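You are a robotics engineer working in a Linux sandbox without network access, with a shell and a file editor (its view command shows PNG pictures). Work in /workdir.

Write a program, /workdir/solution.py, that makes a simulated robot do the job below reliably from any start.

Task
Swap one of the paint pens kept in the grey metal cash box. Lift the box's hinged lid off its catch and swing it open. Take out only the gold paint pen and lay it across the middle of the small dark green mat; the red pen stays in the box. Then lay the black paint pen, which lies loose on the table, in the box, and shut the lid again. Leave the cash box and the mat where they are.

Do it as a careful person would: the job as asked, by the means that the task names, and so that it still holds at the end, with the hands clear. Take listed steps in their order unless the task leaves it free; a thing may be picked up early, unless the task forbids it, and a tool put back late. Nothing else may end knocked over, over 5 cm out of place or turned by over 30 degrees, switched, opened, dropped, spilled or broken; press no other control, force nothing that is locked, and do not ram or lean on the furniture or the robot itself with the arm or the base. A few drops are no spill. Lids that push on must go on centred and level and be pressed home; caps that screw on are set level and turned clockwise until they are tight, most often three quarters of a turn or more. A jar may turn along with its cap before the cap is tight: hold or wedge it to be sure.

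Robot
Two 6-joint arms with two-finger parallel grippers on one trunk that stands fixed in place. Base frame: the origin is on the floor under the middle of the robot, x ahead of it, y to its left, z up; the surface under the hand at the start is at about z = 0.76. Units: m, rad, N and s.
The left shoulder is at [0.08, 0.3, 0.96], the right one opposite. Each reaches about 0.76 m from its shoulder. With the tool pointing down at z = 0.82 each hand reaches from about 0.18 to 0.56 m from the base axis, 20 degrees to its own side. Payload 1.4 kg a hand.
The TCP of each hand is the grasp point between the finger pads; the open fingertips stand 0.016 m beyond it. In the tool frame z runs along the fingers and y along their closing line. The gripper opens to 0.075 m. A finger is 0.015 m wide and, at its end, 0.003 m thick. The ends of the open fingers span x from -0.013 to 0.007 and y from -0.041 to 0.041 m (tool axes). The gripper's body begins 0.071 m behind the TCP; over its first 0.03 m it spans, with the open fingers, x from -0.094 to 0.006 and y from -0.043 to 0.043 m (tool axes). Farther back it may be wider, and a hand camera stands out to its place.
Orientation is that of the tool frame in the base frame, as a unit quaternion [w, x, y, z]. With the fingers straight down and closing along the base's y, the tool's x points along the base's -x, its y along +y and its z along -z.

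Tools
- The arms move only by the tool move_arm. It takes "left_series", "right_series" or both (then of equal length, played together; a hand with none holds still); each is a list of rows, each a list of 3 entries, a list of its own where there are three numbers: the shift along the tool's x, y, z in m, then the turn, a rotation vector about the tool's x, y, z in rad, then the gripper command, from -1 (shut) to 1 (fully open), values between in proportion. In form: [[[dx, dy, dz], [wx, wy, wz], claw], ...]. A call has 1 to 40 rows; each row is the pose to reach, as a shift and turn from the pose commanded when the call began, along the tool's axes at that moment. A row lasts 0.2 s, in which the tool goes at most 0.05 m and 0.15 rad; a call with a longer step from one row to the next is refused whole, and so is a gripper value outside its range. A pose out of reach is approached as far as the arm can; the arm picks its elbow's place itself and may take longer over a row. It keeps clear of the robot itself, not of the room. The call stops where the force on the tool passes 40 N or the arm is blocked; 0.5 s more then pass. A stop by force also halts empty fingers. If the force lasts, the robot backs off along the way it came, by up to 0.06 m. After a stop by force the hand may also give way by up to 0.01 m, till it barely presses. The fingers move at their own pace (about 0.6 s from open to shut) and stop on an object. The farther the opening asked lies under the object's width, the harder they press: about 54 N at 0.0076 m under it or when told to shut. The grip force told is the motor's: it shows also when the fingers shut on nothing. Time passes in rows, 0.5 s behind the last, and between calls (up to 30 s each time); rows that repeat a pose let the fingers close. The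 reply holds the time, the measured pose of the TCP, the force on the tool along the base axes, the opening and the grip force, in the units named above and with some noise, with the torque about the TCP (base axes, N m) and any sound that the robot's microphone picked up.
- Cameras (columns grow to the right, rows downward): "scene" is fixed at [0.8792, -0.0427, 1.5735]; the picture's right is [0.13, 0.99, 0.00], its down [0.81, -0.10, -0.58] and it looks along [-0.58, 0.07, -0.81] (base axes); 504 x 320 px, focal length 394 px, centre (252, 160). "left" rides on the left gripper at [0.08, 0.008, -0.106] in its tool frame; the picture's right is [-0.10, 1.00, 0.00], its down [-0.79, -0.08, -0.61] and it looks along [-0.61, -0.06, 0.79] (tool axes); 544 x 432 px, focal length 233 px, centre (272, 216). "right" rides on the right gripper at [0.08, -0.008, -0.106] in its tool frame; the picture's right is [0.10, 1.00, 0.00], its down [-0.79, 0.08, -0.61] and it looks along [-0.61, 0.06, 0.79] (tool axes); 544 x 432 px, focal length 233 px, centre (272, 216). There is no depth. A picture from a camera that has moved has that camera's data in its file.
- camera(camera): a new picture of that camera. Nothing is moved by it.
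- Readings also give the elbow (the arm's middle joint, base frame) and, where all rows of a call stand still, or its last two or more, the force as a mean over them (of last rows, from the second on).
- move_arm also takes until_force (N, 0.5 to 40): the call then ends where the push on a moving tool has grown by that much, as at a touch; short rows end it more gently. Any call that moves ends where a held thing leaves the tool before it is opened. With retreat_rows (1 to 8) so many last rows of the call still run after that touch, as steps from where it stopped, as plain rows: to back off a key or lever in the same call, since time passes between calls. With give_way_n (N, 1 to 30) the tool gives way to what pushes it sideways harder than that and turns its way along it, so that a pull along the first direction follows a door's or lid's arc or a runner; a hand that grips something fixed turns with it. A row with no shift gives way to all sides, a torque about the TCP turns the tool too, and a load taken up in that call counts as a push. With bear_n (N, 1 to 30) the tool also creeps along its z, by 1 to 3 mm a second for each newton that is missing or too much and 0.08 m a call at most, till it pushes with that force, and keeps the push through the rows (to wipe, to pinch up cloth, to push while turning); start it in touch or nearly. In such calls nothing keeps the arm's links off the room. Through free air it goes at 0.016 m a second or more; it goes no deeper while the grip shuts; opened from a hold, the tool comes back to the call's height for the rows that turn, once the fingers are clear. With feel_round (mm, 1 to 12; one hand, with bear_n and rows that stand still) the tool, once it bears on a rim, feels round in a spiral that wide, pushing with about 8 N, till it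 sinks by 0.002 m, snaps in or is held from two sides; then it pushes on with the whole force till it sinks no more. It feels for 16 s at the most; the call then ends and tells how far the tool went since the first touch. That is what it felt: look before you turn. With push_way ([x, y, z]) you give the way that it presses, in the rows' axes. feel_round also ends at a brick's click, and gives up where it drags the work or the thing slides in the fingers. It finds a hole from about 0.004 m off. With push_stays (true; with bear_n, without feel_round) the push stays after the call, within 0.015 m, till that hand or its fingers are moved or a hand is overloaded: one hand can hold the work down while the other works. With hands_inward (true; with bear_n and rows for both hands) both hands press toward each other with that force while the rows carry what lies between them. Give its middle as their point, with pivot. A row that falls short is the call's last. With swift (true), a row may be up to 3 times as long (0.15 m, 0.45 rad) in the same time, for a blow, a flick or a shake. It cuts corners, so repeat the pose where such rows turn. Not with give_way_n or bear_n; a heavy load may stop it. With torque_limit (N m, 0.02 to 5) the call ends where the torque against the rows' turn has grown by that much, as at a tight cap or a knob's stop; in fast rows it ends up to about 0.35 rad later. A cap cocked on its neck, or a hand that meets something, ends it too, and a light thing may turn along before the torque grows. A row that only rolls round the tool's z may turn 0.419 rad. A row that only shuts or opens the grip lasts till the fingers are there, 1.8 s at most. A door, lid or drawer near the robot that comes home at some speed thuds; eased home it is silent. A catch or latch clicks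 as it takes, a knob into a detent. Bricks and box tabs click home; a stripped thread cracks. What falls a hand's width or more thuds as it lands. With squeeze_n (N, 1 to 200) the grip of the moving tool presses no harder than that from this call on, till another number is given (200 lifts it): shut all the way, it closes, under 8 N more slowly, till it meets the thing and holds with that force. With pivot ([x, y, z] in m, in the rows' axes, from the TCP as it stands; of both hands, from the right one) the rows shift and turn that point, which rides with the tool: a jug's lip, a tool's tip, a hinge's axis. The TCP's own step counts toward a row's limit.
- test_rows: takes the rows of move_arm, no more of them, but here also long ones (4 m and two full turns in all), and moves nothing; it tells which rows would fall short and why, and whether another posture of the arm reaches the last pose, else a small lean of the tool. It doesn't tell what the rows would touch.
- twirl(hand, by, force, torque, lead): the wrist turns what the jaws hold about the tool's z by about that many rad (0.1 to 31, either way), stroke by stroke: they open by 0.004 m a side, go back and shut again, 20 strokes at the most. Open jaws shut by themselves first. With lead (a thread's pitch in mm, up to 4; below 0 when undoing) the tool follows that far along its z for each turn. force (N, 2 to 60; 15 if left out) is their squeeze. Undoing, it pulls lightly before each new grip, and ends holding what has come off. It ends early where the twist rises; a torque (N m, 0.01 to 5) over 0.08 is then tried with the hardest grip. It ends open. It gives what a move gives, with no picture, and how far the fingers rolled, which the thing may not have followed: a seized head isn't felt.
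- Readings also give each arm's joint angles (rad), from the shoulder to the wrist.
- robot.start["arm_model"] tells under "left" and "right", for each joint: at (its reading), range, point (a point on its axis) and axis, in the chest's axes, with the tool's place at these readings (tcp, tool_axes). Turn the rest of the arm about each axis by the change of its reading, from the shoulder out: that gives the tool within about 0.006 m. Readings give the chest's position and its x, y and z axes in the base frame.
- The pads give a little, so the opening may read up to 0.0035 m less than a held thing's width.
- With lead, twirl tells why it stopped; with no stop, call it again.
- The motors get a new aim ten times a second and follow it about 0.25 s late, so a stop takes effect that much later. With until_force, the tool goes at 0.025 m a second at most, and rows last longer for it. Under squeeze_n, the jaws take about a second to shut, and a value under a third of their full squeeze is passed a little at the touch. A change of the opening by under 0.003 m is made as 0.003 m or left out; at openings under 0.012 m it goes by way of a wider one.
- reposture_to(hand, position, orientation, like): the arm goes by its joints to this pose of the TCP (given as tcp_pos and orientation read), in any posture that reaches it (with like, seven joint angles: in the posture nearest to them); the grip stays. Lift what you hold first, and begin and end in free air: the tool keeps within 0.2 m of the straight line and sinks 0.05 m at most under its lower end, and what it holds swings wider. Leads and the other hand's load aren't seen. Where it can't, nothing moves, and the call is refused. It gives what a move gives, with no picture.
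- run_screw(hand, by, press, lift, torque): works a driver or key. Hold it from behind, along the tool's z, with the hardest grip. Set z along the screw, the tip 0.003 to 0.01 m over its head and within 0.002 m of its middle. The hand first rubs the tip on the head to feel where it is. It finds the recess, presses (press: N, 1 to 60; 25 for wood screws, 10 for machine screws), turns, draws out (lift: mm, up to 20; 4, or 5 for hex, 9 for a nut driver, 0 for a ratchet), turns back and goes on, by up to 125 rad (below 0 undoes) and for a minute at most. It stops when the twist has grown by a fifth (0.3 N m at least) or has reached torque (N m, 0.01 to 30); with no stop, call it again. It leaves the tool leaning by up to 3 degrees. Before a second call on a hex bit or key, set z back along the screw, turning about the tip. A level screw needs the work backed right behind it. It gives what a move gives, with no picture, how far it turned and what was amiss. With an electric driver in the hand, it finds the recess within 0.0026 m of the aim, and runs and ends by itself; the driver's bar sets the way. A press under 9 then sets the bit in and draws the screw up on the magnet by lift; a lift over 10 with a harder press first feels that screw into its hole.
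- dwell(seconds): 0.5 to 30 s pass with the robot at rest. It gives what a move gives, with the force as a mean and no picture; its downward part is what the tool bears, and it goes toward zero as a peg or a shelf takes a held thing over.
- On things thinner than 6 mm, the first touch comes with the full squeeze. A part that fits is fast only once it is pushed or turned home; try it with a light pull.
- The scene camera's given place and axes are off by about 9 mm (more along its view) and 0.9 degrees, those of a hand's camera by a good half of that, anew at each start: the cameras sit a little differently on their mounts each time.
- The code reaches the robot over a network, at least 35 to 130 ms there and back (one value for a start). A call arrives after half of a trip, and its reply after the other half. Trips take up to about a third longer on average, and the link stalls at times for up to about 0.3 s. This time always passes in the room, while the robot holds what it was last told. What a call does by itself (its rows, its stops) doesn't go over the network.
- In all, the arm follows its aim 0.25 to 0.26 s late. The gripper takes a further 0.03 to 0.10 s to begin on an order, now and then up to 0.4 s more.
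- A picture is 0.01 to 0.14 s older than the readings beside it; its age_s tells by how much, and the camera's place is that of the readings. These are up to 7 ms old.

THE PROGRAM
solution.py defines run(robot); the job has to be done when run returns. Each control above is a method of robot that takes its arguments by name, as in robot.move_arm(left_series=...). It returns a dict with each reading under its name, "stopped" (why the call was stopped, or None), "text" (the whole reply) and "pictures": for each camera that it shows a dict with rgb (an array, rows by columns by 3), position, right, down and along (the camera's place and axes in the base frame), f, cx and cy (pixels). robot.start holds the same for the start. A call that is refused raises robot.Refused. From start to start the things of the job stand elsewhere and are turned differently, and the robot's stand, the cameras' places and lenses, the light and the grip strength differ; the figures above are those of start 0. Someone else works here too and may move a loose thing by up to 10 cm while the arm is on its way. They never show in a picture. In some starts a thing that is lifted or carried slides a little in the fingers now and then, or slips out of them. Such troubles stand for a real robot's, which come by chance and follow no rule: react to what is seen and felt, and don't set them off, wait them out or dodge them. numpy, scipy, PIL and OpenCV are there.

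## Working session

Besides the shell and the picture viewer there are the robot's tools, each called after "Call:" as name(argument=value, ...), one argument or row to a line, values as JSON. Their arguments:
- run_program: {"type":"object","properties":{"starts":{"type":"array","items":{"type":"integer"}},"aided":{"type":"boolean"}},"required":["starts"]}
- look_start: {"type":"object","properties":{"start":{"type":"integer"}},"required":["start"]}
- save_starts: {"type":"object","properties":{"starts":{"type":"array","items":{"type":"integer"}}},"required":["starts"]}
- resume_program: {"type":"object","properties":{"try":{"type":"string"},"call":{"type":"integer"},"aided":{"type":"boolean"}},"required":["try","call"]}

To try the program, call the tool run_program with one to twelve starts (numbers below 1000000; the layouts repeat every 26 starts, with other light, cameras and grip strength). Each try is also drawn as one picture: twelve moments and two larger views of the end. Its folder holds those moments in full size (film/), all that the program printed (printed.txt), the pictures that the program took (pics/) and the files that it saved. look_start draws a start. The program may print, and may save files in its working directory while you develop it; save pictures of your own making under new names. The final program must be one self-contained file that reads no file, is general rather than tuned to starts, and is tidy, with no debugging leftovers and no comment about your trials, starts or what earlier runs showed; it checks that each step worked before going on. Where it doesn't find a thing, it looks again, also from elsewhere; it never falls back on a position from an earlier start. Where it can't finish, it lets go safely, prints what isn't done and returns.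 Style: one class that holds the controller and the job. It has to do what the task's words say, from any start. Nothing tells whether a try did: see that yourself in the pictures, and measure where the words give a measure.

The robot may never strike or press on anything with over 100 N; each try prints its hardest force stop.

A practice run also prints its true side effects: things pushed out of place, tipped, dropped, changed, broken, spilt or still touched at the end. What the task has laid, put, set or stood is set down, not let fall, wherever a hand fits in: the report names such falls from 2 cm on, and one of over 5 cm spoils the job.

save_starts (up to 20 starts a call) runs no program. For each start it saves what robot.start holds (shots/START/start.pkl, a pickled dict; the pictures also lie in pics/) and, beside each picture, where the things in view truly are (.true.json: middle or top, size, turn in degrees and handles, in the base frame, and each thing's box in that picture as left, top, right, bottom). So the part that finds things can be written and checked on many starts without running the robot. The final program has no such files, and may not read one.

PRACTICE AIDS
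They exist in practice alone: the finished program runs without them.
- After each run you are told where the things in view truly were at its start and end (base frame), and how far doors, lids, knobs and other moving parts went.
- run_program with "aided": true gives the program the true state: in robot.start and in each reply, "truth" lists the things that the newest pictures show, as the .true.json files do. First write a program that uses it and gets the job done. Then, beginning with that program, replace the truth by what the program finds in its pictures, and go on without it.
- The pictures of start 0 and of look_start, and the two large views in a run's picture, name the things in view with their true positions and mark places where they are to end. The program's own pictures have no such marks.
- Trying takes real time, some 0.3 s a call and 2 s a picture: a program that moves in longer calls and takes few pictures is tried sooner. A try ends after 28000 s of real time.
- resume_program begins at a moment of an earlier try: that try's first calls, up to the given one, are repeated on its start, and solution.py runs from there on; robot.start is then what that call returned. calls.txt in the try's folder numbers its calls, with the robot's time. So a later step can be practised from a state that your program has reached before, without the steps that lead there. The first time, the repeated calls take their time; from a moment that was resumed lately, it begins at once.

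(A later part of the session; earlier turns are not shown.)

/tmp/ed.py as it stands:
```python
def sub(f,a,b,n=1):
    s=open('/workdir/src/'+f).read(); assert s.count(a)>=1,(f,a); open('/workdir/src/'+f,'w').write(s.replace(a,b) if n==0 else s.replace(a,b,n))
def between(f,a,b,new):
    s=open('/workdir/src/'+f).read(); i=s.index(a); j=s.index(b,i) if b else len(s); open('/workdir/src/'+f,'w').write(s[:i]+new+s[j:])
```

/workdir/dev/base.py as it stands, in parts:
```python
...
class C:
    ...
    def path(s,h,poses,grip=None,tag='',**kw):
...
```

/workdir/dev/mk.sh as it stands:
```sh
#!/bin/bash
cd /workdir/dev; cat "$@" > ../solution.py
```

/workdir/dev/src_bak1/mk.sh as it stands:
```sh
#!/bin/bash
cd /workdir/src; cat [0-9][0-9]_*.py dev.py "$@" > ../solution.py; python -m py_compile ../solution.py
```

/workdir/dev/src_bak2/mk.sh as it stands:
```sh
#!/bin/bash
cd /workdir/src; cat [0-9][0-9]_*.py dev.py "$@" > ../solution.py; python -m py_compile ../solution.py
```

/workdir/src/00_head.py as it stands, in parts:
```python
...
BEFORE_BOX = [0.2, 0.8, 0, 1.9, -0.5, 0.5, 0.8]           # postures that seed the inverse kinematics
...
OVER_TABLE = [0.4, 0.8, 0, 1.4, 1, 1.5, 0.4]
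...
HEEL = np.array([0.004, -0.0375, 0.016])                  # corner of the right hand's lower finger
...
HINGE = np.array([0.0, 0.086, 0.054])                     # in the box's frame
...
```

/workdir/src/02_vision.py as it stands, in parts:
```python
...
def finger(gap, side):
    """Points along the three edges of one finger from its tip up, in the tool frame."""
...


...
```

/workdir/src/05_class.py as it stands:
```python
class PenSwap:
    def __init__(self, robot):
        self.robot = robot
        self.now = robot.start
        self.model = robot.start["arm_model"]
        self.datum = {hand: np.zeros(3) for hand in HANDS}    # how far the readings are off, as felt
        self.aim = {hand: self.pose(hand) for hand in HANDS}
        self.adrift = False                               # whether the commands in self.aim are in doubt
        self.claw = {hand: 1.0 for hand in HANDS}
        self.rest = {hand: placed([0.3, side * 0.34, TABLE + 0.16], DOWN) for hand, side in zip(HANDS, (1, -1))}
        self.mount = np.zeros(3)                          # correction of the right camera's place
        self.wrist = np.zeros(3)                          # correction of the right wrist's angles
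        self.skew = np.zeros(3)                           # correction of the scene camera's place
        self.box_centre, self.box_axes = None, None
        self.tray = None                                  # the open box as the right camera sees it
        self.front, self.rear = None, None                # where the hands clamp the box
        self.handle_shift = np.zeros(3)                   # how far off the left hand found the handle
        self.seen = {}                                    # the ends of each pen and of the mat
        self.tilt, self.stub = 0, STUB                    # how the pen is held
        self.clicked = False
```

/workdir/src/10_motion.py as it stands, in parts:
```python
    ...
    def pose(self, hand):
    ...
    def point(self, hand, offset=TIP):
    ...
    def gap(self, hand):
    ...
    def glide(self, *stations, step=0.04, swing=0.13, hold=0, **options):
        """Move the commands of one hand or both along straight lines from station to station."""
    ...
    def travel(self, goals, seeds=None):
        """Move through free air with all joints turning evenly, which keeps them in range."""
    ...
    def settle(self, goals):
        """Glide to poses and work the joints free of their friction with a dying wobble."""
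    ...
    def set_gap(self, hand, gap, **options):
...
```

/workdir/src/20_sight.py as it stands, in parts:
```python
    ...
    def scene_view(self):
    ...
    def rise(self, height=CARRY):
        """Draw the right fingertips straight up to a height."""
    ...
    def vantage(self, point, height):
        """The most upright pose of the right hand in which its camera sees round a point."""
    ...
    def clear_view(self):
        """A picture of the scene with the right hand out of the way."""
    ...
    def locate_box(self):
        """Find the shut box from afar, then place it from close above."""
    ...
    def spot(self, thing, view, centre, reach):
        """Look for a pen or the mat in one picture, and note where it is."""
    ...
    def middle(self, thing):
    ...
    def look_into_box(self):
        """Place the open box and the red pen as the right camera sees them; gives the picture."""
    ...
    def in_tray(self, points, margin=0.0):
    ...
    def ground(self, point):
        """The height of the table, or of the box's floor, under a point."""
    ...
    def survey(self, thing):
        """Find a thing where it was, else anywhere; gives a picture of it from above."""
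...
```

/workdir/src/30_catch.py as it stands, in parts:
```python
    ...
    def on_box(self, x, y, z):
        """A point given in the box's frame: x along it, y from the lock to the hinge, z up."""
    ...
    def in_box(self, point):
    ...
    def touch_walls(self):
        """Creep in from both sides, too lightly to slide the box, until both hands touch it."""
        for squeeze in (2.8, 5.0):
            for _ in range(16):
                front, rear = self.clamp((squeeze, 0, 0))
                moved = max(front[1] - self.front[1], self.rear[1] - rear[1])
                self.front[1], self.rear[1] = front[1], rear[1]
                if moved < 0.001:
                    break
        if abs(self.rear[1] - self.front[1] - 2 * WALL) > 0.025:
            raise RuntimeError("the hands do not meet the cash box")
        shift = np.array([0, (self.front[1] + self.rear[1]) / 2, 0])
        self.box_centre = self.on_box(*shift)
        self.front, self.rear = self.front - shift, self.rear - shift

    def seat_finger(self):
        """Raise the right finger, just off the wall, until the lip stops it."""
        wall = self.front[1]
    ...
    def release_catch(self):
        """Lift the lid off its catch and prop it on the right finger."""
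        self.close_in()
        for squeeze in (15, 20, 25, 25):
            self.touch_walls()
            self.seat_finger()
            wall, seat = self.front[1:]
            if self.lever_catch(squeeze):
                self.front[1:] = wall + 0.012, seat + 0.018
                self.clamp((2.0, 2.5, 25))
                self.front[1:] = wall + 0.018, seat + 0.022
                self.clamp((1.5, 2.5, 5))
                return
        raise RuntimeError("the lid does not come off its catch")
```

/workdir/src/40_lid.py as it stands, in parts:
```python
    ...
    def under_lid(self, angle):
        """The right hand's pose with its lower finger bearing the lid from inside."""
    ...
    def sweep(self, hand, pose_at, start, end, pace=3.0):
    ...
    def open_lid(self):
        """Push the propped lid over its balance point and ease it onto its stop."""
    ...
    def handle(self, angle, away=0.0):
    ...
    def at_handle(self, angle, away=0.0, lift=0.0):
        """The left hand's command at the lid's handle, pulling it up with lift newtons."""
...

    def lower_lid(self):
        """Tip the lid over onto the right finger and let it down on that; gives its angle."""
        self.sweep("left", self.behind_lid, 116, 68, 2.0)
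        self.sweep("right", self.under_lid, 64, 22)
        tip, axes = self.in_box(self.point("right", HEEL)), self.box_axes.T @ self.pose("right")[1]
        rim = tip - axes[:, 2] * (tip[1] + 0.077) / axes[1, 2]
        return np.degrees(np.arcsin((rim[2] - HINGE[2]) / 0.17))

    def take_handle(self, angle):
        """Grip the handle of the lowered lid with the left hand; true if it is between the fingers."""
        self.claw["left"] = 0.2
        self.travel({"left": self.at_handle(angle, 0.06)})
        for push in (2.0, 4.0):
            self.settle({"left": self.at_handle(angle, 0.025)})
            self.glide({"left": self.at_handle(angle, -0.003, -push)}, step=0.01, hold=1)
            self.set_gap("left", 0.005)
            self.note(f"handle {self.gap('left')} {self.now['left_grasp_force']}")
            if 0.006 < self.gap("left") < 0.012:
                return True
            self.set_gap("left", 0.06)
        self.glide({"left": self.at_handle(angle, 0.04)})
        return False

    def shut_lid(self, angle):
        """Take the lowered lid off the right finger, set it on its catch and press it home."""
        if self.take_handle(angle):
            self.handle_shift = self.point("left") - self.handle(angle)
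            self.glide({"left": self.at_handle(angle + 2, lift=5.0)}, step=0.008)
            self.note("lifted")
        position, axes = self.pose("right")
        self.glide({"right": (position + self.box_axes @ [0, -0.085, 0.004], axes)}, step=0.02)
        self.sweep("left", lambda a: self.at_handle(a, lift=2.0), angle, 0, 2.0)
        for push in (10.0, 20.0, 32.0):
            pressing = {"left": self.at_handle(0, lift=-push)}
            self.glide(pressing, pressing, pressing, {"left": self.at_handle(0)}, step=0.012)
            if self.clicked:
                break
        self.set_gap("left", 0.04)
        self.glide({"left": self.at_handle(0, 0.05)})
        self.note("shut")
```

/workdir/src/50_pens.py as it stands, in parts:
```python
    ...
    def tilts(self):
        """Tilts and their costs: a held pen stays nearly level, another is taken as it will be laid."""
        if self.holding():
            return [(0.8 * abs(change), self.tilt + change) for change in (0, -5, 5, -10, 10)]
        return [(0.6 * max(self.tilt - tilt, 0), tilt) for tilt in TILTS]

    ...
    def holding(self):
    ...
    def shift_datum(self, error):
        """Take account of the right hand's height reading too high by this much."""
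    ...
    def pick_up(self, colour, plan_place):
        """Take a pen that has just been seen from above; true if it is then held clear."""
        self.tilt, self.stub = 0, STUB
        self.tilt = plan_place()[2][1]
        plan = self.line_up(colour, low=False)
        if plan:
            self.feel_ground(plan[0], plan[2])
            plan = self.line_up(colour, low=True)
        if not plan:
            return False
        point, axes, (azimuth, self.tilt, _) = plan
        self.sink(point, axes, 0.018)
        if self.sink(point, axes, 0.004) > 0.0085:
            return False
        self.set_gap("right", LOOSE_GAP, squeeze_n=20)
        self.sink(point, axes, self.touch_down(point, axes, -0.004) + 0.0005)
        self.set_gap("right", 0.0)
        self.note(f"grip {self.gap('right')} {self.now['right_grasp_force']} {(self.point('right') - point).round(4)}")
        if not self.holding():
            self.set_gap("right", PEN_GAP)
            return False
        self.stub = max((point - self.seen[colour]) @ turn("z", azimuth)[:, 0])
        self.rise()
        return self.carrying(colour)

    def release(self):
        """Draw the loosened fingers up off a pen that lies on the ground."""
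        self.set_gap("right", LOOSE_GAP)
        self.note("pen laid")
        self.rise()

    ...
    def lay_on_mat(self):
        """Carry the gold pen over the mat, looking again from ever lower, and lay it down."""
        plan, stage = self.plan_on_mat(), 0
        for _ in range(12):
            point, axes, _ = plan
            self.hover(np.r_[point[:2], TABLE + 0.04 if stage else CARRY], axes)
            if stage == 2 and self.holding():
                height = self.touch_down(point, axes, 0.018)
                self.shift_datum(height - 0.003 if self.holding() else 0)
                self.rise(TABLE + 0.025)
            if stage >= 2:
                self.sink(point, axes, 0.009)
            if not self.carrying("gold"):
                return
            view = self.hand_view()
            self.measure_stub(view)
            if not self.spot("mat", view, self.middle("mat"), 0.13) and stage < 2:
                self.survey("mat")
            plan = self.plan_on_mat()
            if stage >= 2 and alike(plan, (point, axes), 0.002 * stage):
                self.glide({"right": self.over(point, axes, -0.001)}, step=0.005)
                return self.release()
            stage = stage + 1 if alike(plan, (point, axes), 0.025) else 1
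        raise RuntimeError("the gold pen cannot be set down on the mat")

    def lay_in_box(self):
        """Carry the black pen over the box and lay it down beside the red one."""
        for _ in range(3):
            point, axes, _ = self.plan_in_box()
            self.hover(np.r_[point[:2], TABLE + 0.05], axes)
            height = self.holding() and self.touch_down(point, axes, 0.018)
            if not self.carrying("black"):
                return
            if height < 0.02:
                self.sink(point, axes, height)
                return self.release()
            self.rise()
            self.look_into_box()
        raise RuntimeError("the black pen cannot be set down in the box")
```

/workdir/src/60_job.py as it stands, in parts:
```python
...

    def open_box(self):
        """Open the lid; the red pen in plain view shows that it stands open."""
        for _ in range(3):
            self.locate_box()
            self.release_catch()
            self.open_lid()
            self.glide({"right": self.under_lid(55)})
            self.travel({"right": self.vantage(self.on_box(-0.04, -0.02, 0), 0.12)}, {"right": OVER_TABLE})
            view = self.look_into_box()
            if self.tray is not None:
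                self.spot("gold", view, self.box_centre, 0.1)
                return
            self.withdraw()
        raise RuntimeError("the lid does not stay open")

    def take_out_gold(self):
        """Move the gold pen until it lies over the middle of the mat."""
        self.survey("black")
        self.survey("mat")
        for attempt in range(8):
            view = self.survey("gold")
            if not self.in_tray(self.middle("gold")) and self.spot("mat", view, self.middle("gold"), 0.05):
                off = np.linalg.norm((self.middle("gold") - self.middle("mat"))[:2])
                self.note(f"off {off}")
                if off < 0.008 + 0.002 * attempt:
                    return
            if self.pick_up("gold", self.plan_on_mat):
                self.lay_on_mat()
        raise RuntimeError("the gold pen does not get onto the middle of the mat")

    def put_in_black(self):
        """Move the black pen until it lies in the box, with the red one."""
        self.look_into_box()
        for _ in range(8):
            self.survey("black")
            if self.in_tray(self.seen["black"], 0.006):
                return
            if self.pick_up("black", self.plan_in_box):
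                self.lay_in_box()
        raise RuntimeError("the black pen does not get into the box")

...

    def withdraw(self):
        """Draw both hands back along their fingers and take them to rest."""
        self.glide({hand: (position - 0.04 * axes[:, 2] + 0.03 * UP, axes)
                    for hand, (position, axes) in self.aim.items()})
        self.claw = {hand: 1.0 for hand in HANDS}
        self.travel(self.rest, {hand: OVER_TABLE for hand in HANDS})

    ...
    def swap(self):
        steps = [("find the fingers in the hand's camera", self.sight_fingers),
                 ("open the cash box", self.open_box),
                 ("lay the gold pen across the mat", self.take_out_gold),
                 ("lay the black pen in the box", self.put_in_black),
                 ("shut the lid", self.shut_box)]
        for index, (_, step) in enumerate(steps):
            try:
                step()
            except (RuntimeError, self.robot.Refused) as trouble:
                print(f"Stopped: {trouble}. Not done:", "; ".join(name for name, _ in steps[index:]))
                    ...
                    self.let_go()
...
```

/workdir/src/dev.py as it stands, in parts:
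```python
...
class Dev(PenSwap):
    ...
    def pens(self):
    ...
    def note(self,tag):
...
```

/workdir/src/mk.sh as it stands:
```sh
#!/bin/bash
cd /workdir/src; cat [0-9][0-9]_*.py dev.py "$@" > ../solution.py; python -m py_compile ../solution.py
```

```bash
cd /workdir/src; cat emb.py t12.py | head -40; grep -h " grip " ../runs/05[234]*/log.txt | cut -c1-60; grep -n "10[6-9]\.\|11[0-3]\." ../runs/053_start11/calls.txt | head; sed -n 58,66p ../runs/053_start11/log.txt | cut -c1-120
```

```text
import sys,pickle,base64,re
run,call=sys.argv[1],int(sys.argv[2])
S=pickle.load(open(f'/workdir/runs/{run}/states.pkl','rb'))
calls={int(l.split()[0]):float(l.split()[1]) for l in open(f'/workdir/runs/{run}/calls.txt') if l[0].isdigit()}
t=min(S,key=lambda k:abs(k-calls[call])); print('call',call,'clock',calls[call],'state',t,file=sys.stderr)
d=pickle.loads(S[t]); d['now']={k:v for k,v in d['now'].items() if k!='truth'}
open('/workdir/src/state.txt','w').write('\nSTATE="'+base64.b64encode(pickle.dumps(d)).decode()+'"\n')
def run(robot):
    c=Dev(robot); c.quiet=True; H='right'
    F=FRICTION/STIFFNESS
    def shifted(goal,dq):
        q=c.inverse(H,goal)[0]; p,a,_=c.forward(H,q); q=q.copy(); q[JOINTS]+=dq; p2,a2,_=c.forward(H,q)
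        return goal[0]+p2-p, a2@a.T@goal[1]
    def err(goal):
        q=c.angles(H); p,a,_=c.forward(H,q); P,A=c.pose(H)
        return (c.inverse(H,(p+goal[0]-P,goal[1]@A.T@a))[0]-q)[JOINTS]
    ax=pointing(0,20)
    rng=np.random.default_rng(0)
    pts=[np.array([0.46,-0.25,TABLE+z])+np.r_[rng.normal(0,0.003,2),0] for z in (0.07,0.055,0.045,0.04,0.037,0.04,0.042,0.037)]
    def plain(g): c.glide({H:g},step=0.015)
    def lead(g): c.glide({H:c.leading(H,g,1.0)},step=0.015)
    def ff(k):
        def f(g): c.glide({H:shifted(g,k*F*np.clip(err(g)/0.003,-1,1))},step=0.015)
        return f
    def dith(amps):
        def f(g): c.glide({H:g},*[{H:shifted(g,a*F)} for a in amps],step=0.04)
        return f
    for name,f in (('plain',plain),('lead',lead),('ff.5',ff(.5)),('ff.9',ff(.9)),('dith',dith([1.5,-1.5,1.2,-1.2,.9,-.9,.6,-.6,0])),('dith2',dith([1,1,-1,-1,.8,.8,-.8,-.8,0]))):
        c.glide({H:placed([0.46,-0.25,TABLE+0.1],ax)})
        E=[];Q=[]
        for p in pts:
            g=placed(p,ax); f(g); E.append(c.point(H)-p); Q.append(err(g))
        E=np.array(E)*1000
        print(name,'rms',np.sqrt((E**2).mean(0)).round(1),'z',E[:,2].round(1),'q',(np.mean(Q,0)*1000).round(),(np.std(Q,0)*1000).round())
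120.9 grip 0.0135 16.7 [ 0.0001 -0.0002  0.0063] pen[494, 33
236.6 grip 0.0133 16.0 [-0.0018 -0.0006  0.006 ] pen[499, -3
109.0 grip 0.0136 16.3 [0.0008 0.0005 0.0082] pen[446, 132, 
205.4 grip 0.0119 21.5 [-0.0028  0.0001  0.0034] pen[459, -7
109.4 grip 0.0137 16.1 [0.001  0.0003 0.0036] pen[441, 85, 1
168.3 grip 0.0114 20.4 [0.0043 0.0003 0.0079] pen[433, 104, 
265.4 grip 0.0117 19.2 [-0.0011 -0.0006  0.0038] pen[459, -6
328.6 grip 0.0118 20.0 [-0.0006 -0.0018  0.0013] pen[459, -6
101.5 grip 0.0115 20.6 [-0.0005  0.0012  0.0079] pen[492, 13
190.9 grip 0.0135 20.3 [0.0006 0.0011 0.0063] pen[400, -125,
110.1 grip 0.0131 16.1 [0.0018 0.0001 0.0071] pen[488, 86, 1
205.5 grip 0.0122 18.9 [0.0003 0.0011 0.0058] pen[555, -222,
103.4 grip 0.013 16.1 [0.0012 0.0011 0.0099] pen[442, 135, 1
194.3 grip 0.0099 22.5 [-0.0011  0.0002  0.0043] pen[460, -1
99.4 grip 0.0132 15.3 [0.0002 0.0006 0.0114] pen[541, 39, 10
187.2 grip 0.0137 20.8 [-0.0022 -0.      0.0059] pen[569, -3
101.0 grip 0.0135 16.8 [0.0007 0.0001 0.0047] pen[440, 81, 1
178.9 grip 0.01 28.0 [0.0004 0.0006 0.002 ] pen[476, -60, 9]
110.3 grip 0.0133 17.1 [ 0.0006 -0.0008  0.0087] pen[441, 13
200.6 grip 0.0096 25.3 [0.0017 0.0003 0.0033] pen[415, -137,
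113.8 grip 0.0134 16.4 [-0.0003  0.0006  0.0091] pen[490, 94
200.1 grip 0.0134 16.3 [ 0.0005 -0.0001  0.0051] pen[541, -2
246.0 grip 0.0118 18.0 [0.0022 0.001  0.0092] pen[541, -214,
109.4 grip 0.0132 16.5 [-0.0007  0.0029  0.0088] pen[441, 14
202.3 grip 0.0117 20.0 [-0.0002 -0.0007  0.0048] pen[404, -1
108.7 grip 0.0134 20.8 [-0.0019  0.0002  0.0081] pen[541, 37
192.3 grip 0.0134 17.0 [-0.0003  0.0009  0.0048] pen[578, -3
78:78 107.6 s move_arm
79:79 109.4 s move_arm
80:80 111.1 s move_arm
81:81 111.4 s test_rows
82:82 112.6 s move_arm
83:83 113.7 s move_arm
84:84 113.8 s camera
100.3 sink 0.0040 [0.0008 0.0007 0.0009] 
104.8 sink -0.0040 [0.0016 0.0016 0.005 ] 
107.6 sink 0.0015 [ 0.0002  0.0005 -0.0014] 
109.4 grip 0.0137 16.1 [0.001  0.0003 0.0036] pen[441, 85, 10]/-91.0/90 mat[465, -62, 1]/30.0/0 pen[336, -80, 6]/-90.0/9
    plan [511. -97. 764.] [(-12.0, [124.0, 20.0, -8.0])]
    112.6 ['stopped in row 1 (right hand): the held thing left the tool; the commanded pose is now the measured one']
113.7 pic 13 spot red [420. 124. 570. 144.]
113.7 pic 13 spot gold [367. 109. 484. 103.]
114.9 pic 14 spot red [420. 124. 570. 144.]
```

```bash
cd /workdir/src; python emb.py 053_start11 79; cat > t13.py <<'E'
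def run(robot):
    c=Dev(robot,STATE); c.wrist=np.zeros(3); c.quiet=True
    if SQ: c.set_gap('right',0.0,squeeze_n=SQ)
    print(c.gap('right'),c.now['right_grasp_force'])
    c.rise(); print(c.gap('right'),c.pens())
    p,a=c.aim['right']
    for d in (-0.05,-0.1,0):
        c.glide({'right':(p+[0,d,0],a)}); print(c.gap('right'),c.now['right_grasp_force'],c.pens()[:30])
E
echo "SQ=0" > /tmp/sq.py; ./mk.sh state.txt /tmp/sq.py t13.py
```

```text
call 79 clock 109.4 state 109.4
```

Call:
resume_program(
  try="053_start11",
  call=79,
  aided=true,
)

```text
start 11: the program ran to its end; ended at 115 s after 4 calls; force stops 0; side effects: none; picture: runs/055_start11/film.png
truly, at the start (base frame, m): cash box lid middle [0.47, 0.098, 0.836], turned to -0.0 degrees (shut 0.0, open 105.0); small craft mat middle [0.465, -0.062, 0.761], turned 30.0 degrees; paint pen middle [0.336, -0.08, 0.766], turned -90.0 degrees; cash box middle [0.47, 0.1, 0.786], turned 0.0 degrees; tape backing middle [0.627, -0.243, 0.76], its own corners [[0.63, -0.216, 0.76], [0.603, -0.23, 0.76], [0.624, -0.269, 0.76], [0.651, -0.255, 0.76]], 100% lying open; tape backing middle [0.574, -0.136, 0.76], its own corners [[0.61, -0.116, 0.76], [0.536, -0.12, 0.76], [0.538, -0.156, 0.76], [0.613, -0.152, 0.76]], 100% lying open; paint pen cap middle [0.283, -0.081, 0.766], turned -90.0 degrees; ribbon offcut middle [0.64, -0.367, 0.762]; 50 dollar hang tag middle [0.402, 0.587, 0.76], turned -177.0 degrees; 35 dollar hang tag middle [0.345, 0.587, 0.76], turned 180.0 degrees; paper scrap middle [0.633, -0.502, 0.761], its own corners [[0.679, -0.466, 0.76], [0.574, -0.5, 0.76], [0.586, -0.538, 0.76], [0.691, -0.504, 0.76]], 100% lying open; packed bath pouf middle [0.646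, 0.517, 0.815], turned -86.0 degrees; fern gift bow middle [0.653, 0.491, 0.986], turned -88.0 degrees; body mist bottle middle [0.7, 0.459, 0.855], turned -85.0 degrees; fern gift bag middle [0.686, 0.501, 0.861]; water glass middle [0.3, -0.633, 0.813], turned -90.0 degrees
truly, at the end (base frame, m): cash box lid middle [0.468, 0.238, 0.894], turned to 105.0 degrees (shut 0.0, open 105.0); paint pen middle [0.451, 0.082, 0.77], turned -96.0 degrees; small craft mat middle [0.465, -0.062, 0.761], turned 30.0 degrees; paint pen middle [0.336, -0.08, 0.766], turned -90.0 degrees; cash box top [0.474, 0.108, 0.764], turned 3.0 degrees; paint pen cap middle [0.399, 0.088, 0.77], turned -97.0 degrees; paint pen cap middle [0.438, 0.105, 0.77], turned -87.0 degrees; cash box middle [0.474, 0.108, 0.786], turned 3.0 degrees; paint pen middle [0.49, 0.109, 0.77], turned -87.0 degrees; paint pen cap middle [0.283, -0.081, 0.766], turned -90.0 degrees; fern gift bow middle [0.653, 0.491, 0.986], turned -88.0 degrees; tape backing middle [0.574, -0.136, 0.76], its own corners [[0.61, -0.116, 0.76], [0.536, -0.12, 0.76], [0.538, -0.156, 0.76], [0.613, -0.152, 0.76]], 100% lying open; tape roll middle [0.661, -0.03, 0.769], turned -90.0 degrees; body mist bottle middle [0.7, 0.459, 0.855], turned -85.0 degrees; packed bath pouf middle [0.646, 0.517, 0.815], turned -86.0 degrees; fern gift bag front handle middle [0.671, 0.495, 1.003], turned -88.0 degrees
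truly, parts that move: cash box lid turns from 0 (shut) to 105 (open) degrees: -0 at the start, -0 to 105 on the way, 105 at the end
0.0137 15.5
0.0144 mat[465, -62, 1]/30.0/0 pen[336, -80, 6]/-90.0/90
    112.0 ['stopped in row 1 (right hand): the held thing left the tool; the commanded pose is now the measured one']
0.0 18.3 mat[465, -62, 1]/30.0/0 pen[33
0.0 17.6 mat[465, -62, 1]/30.0/0 pen[33
0.0 18.4 mat[465, -62, 1]/30.0/0 pen[33
```

```bash
cd /workdir/src; echo "SQ=50" > /tmp/sq.py; ./mk.sh state.txt /tmp/sq.py t13.py
```

```text
(no output)
```

Call:
resume_program(
  try="053_start11",
  call=79,
  aided=true,
)

```text
start 11: the program ran to its end; ended at 116 s after 5 calls; force stops 0; side effects: pen/cap is still touched; picture: runs/056_start11/film.png
truly, at the start (base frame, m): cash box lid middle [0.47, 0.098, 0.836], turned to -0.0 degrees (shut 0.0, open 105.0); small craft mat middle [0.465, -0.062, 0.761], turned 30.0 degrees; paint pen middle [0.336, -0.08, 0.766], turned -90.0 degrees; cash box middle [0.47, 0.1, 0.786], turned 0.0 degrees; tape backing middle [0.627, -0.243, 0.76], its own corners [[0.63, -0.216, 0.76], [0.603, -0.23, 0.76], [0.624, -0.269, 0.76], [0.651, -0.255, 0.76]], 100% lying open; tape backing middle [0.574, -0.136, 0.76], its own corners [[0.61, -0.116, 0.76], [0.536, -0.12, 0.76], [0.538, -0.156, 0.76], [0.613, -0.152, 0.76]], 100% lying open; paint pen cap middle [0.283, -0.081, 0.766], turned -90.0 degrees; ribbon offcut middle [0.64, -0.367, 0.762]; 50 dollar hang tag middle [0.402, 0.587, 0.76], turned -177.0 degrees; 35 dollar hang tag middle [0.345, 0.587, 0.76], turned 180.0 degrees; paper scrap middle [0.633, -0.502, 0.761], its own corners [[0.679, -0.466, 0.76], [0.574, -0.5, 0.76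], [0.586, -0.538, 0.76], [0.691, -0.504, 0.76]], 100% lying open; packed bath pouf middle [0.646, 0.517, 0.815], turned -86.0 degrees; fern gift bow middle [0.653, 0.491, 0.986], turned -88.0 degrees; body mist bottle middle [0.7, 0.459, 0.855], turned -85.0 degrees; fern gift bag middle [0.686, 0.501, 0.861]; water glass middle [0.3, -0.633, 0.813], turned -90.0 degrees
truly, at the end (base frame, m): cash box lid middle [0.468, 0.238, 0.894], turned to 105.0 degrees (shut 0.0, open 105.0); paint pen middle [0.44, 0.085, 0.862], turned -91.0 degrees; small craft mat middle [0.465, -0.062, 0.761], turned 30.0 degrees; paint pen middle [0.336, -0.08, 0.766], turned -90.0 degrees; cash box top [0.474, 0.108, 0.764], turned 3.0 degrees; paint pen cap middle [0.387, 0.084, 0.863], turned -91.0 degrees; paint pen cap middle [0.438, 0.105, 0.77], turned -87.0 degrees; cash box middle [0.474, 0.108, 0.786], turned 3.0 degrees; paint pen middle [0.49, 0.109, 0.77], turned -87.0 degrees; paint pen cap middle [0.283, -0.081, 0.766], turned -90.0 degrees; fern gift bow middle [0.653, 0.491, 0.986], turned -88.0 degrees; tape backing middle [0.574, -0.136, 0.76], its own corners [[0.61, -0.116, 0.76], [0.536, -0.12, 0.76], [0.538, -0.156, 0.76], [0.613, -0.152, 0.76]], 100% lying open; tape roll middle [0.661, -0.03, 0.769], turned -90.0 degrees; body mist bottle middle [0.7, 0.459, 0.855], turned -85.0 degrees; packed bath pouf middle [0.646, 0.517, 0.815], turned -86.0 degrees; fern gift bag front handle middle [0.671, 0.495, 1.003], turned -88.0 degrees
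truly, parts that move: cash box lid turns from 0 (shut) to 105 (open) degrees: -0 at the start, -0 to 105 on the way, 105 at the end
0.0132 53.2
0.0132 pen[441, 85, 90]/-91.0/89 mat[465, -62, 1]/30.0/0 pen[336, -80, 6]/-90.0/90 pen[490, 109, 10]/-87.0/90
0.0132 52.9 pen[441, 35, 91]/-91.0/89 mat[
0.0132 52.8 pen[438, -13, 92]/-91.0/89 mat
0.0132 52.6 pen[440, 84, 102]/-91.0/89 mat
```

```bash
cd /workdir/dev; cat > /tmp/e.py <<'E'
import sys; sys.path.insert(0,'/workdir/dev')
from ed import *
sub('50_pens.py','''        self.set_gap("right", 0.0)
        self.note(f"grip''','''        self.set_gap("right", 0.0)
        self.set_gap("right", 0.0, squeeze_n=48)
        self.note(f"grip''')
sub('50_pens.py','''        self.stub = max((point''','''        self.laid.discard(colour)
        self.stub = max((point''')
sub('50_pens.py','''    def release(self):
        """Draw the loosened fingers up off a pen that lies on the ground."""
''','''    def release(self, colour):
        """Draw the loosened fingers up off a pen that lies on the ground."""
        if self.holding():
            self.laid.add(colour)
''')
sub('50_pens.py','''step=0.005)
                return self.release()''','''step=0.005)
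                return self.release("gold")''')
sub('50_pens.py','return self.release()','return self.release("black")')
sub('05_class.py','''        self.tilt, self.stub''','''        self.laid = set()                                 # the pens that were set down, not dropped
        self.tilt, self.stub''')
sub('30_catch.py','''until both hands touch it."""''','''until both hands touch it; true if they do."""''')
sub('30_catch.py','''Creep in from both sides, too lightly to slide the box, until both hands touch it; true if they do.''','''Creep in from both sides, too lightly to slide the box; true if both hands come to touch it.''')
sub('30_catch.py','''            raise RuntimeError("the hands do not meet the cash box")
''','''            return False
''')
sub('30_catch.py','''self.rear - shift

''','''self.rear - shift
        return True

''')
sub('30_catch.py','''and prop it on the right finger."""''','''and prop it on the right finger; true if it has lifted."""''')
sub('30_catch.py','''            self.touch_walls()
''','''            if not self.touch_walls():
                break
''')
sub('30_catch.py','''                return
        raise RuntimeError("the lid does not come off its catch")
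''','''                return True
        return False
''')
between('40_lid.py','    def lower_lid',None,'''    def lower_lid(self):
        """Tip the lid over onto the right finger and let it down on that; gives its angle."""
        self.sweep("left", self.behind_lid, 116, 68, 2.0)
        self.sweep("right", self.under_lid, 64, 22)
        if self.spot("red", self.scene_view(), self.box_centre, 0.08):
            raise RuntimeError("the lid has not come down")
        tip, axes = self.in_box(self.point("right", HEEL)), self.box_axes.T @ self.pose("right")[1]
        rim = tip - axes[:, 2] * (tip[1] + 0.077) / axes[1, 2]
        return np.degrees(np.arcsin((rim[2] - HINGE[2]) / 0.17))

    def take_handle(self, angle):
        """Grip the handle of the lowered lid with the left hand; true if it is between the fingers."""
        self.claw["left"], self.handle_shift = 0.2, np.zeros(3)
        self.travel({"left": self.at_handle(angle, 0.06)})
        for push in (2.0, 4.0):
            self.settle({"left": self.at_handle(angle, 0.025)})
            self.glide({"left": self.at_handle(angle, -0.003, -push)}, step=0.01, hold=1)
            self.set_gap("left", 0.005)
            self.note(f"handle {self.gap('left')} {self.now['left_grasp_force']}")
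            if 0.006 < self.gap("left") < 0.012:
                self.handle_shift = self.point("left") - self.handle(angle)
                return True
            self.set_gap("left", 0.06)
        return False

    def rest_lid(self, angle):
        """Take the lowered lid off the right finger and set it on its catch."""
        if self.take_handle(angle):
            self.glide({"left": self.at_handle(angle + 2, lift=5.0)}, step=0.008)
        position, axes = self.pose("right")
        self.glide({"right": (position + self.box_axes @ [0, -0.085, 0.004], axes)}, step=0.02)
        self.sweep("left", lambda a: self.at_handle(a, lift=2.0), angle, 0, 2.0)

    def press_lid(self):
        """Press ever harder at the handle until the catch clicks, and take the hands clear."""
        for push in (10.0, 20.0, 32.0):
            pressing = {"left": self.at_handle(0, lift=-push)}
            self.glide(pressing, pressing, pressing, {"left": self.at_handle(0)}, step=0.012)
            if self.clicked:
                break
        self.set_gap("left", 0.04)
        self.glide({"left": self.at_handle(0, 0.05)})
        self.note("shut")
        self.withdraw()
''')
between('60_job.py','    def open_box','    def withdraw','''    def open_box(self):
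        """Open the lid; the red pen in plain view shows that it stands open."""
        for _ in range(3):
            self.locate_box()
            if self.release_catch():
                self.open_lid()
                self.glide({"right": self.under_lid(55)})
                self.travel({"right": self.vantage(self.on_box(-0.04, -0.02, 0), 0.12)}, {"right": OVER_TABLE})
                view = self.look_into_box()
                if self.tray is not None:
                    self.spot("gold", view, self.box_centre, 0.1)
                    return
            self.withdraw()
        raise RuntimeError("the lid does not come open")

    def gold_offset(self):
        """Look how far the gold pen's middle lies from the mat's."""
        view = self.survey("gold")
        if self.in_tray(self.middle("gold")) or not self.spot("mat", view, self.middle("gold"), 0.05):
            return np.inf
        self.note(f"off {np.linalg.norm((self.middle('gold') - self.middle('mat'))[:2]):.4f}")
        return np.linalg.norm((self.middle("gold") - self.middle("mat"))[:2])

    def centre_gold(self, tolerance):
        """Move the gold pen until it has been laid over the middle of the mat."""
        for attempt in range(8):
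            if self.gold_offset() < tolerance + 0.0015 * attempt and ("gold" in self.laid or attempt > 4):
                return
            if self.pick_up("gold", self.plan_on_mat):
                self.lay_on_mat()
        raise RuntimeError("the gold pen does not get onto the middle of the mat")

    def take_out_gold(self):
        self.survey("black")
        self.survey("mat")
        self.centre_gold(0.008)

    def put_in_black(self):
        """Move the black pen until it has been laid in the box, with the red one."""
        self.look_into_box()
        for attempt in range(8):
            self.survey("black")
            if self.in_tray(self.seen["black"], 0.006) and ("black" in self.laid or attempt > 4):
                return
            if self.pick_up("black", self.plan_in_box):
                self.lay_in_box()
        raise RuntimeError("the black pen does not get into the box")

    def shut_box(self):
        """Lower the lid and press it home; its catch is heard to take."""
        self.rise()
        self.shift_datum(-self.datum["right"][2])
        self.travel({"right": self.under_lid(55)}, {"right": BEFORE_BOX})
        self.glide({"right": self.under_lid(64)})
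        self.clicked = False
        self.rest_lid(self.lower_lid())
        self.press_lid()
        if not self.clicked:
            self.locate_box()
            self.clear_view()
            self.take_handle(0)
            self.press_lid()
        if not self.clicked:
            raise RuntimeError("the lid's catch has not clicked")

''')
sub('60_job.py','''        if self.holding():
            self.touch_down''','''        self.set_gap("left", 0.04)
        if self.holding():
            self.touch_down''')
sub('60_job.py','''                 ("shut the lid",''','''                 ("see that the gold pen still lies there", lambda: self.centre_gold(0.014)),
                 ("shut the lid",''')
sub('60_job.py','''        self.rise()
        self.shift_datum(-self''','''        self.look_into_box()
        self.shift_datum(-self''')
E
python /tmp/e.py; cd ../src; ./mk.sh t11.py; sed -n '/def take_out_gold/,/def shut_box/p' 60_job.py | head -5
```

```text
    def take_out_gold(self):
        self.survey("black")
        self.survey("mat")
        self.centre_gold(0.008)
```

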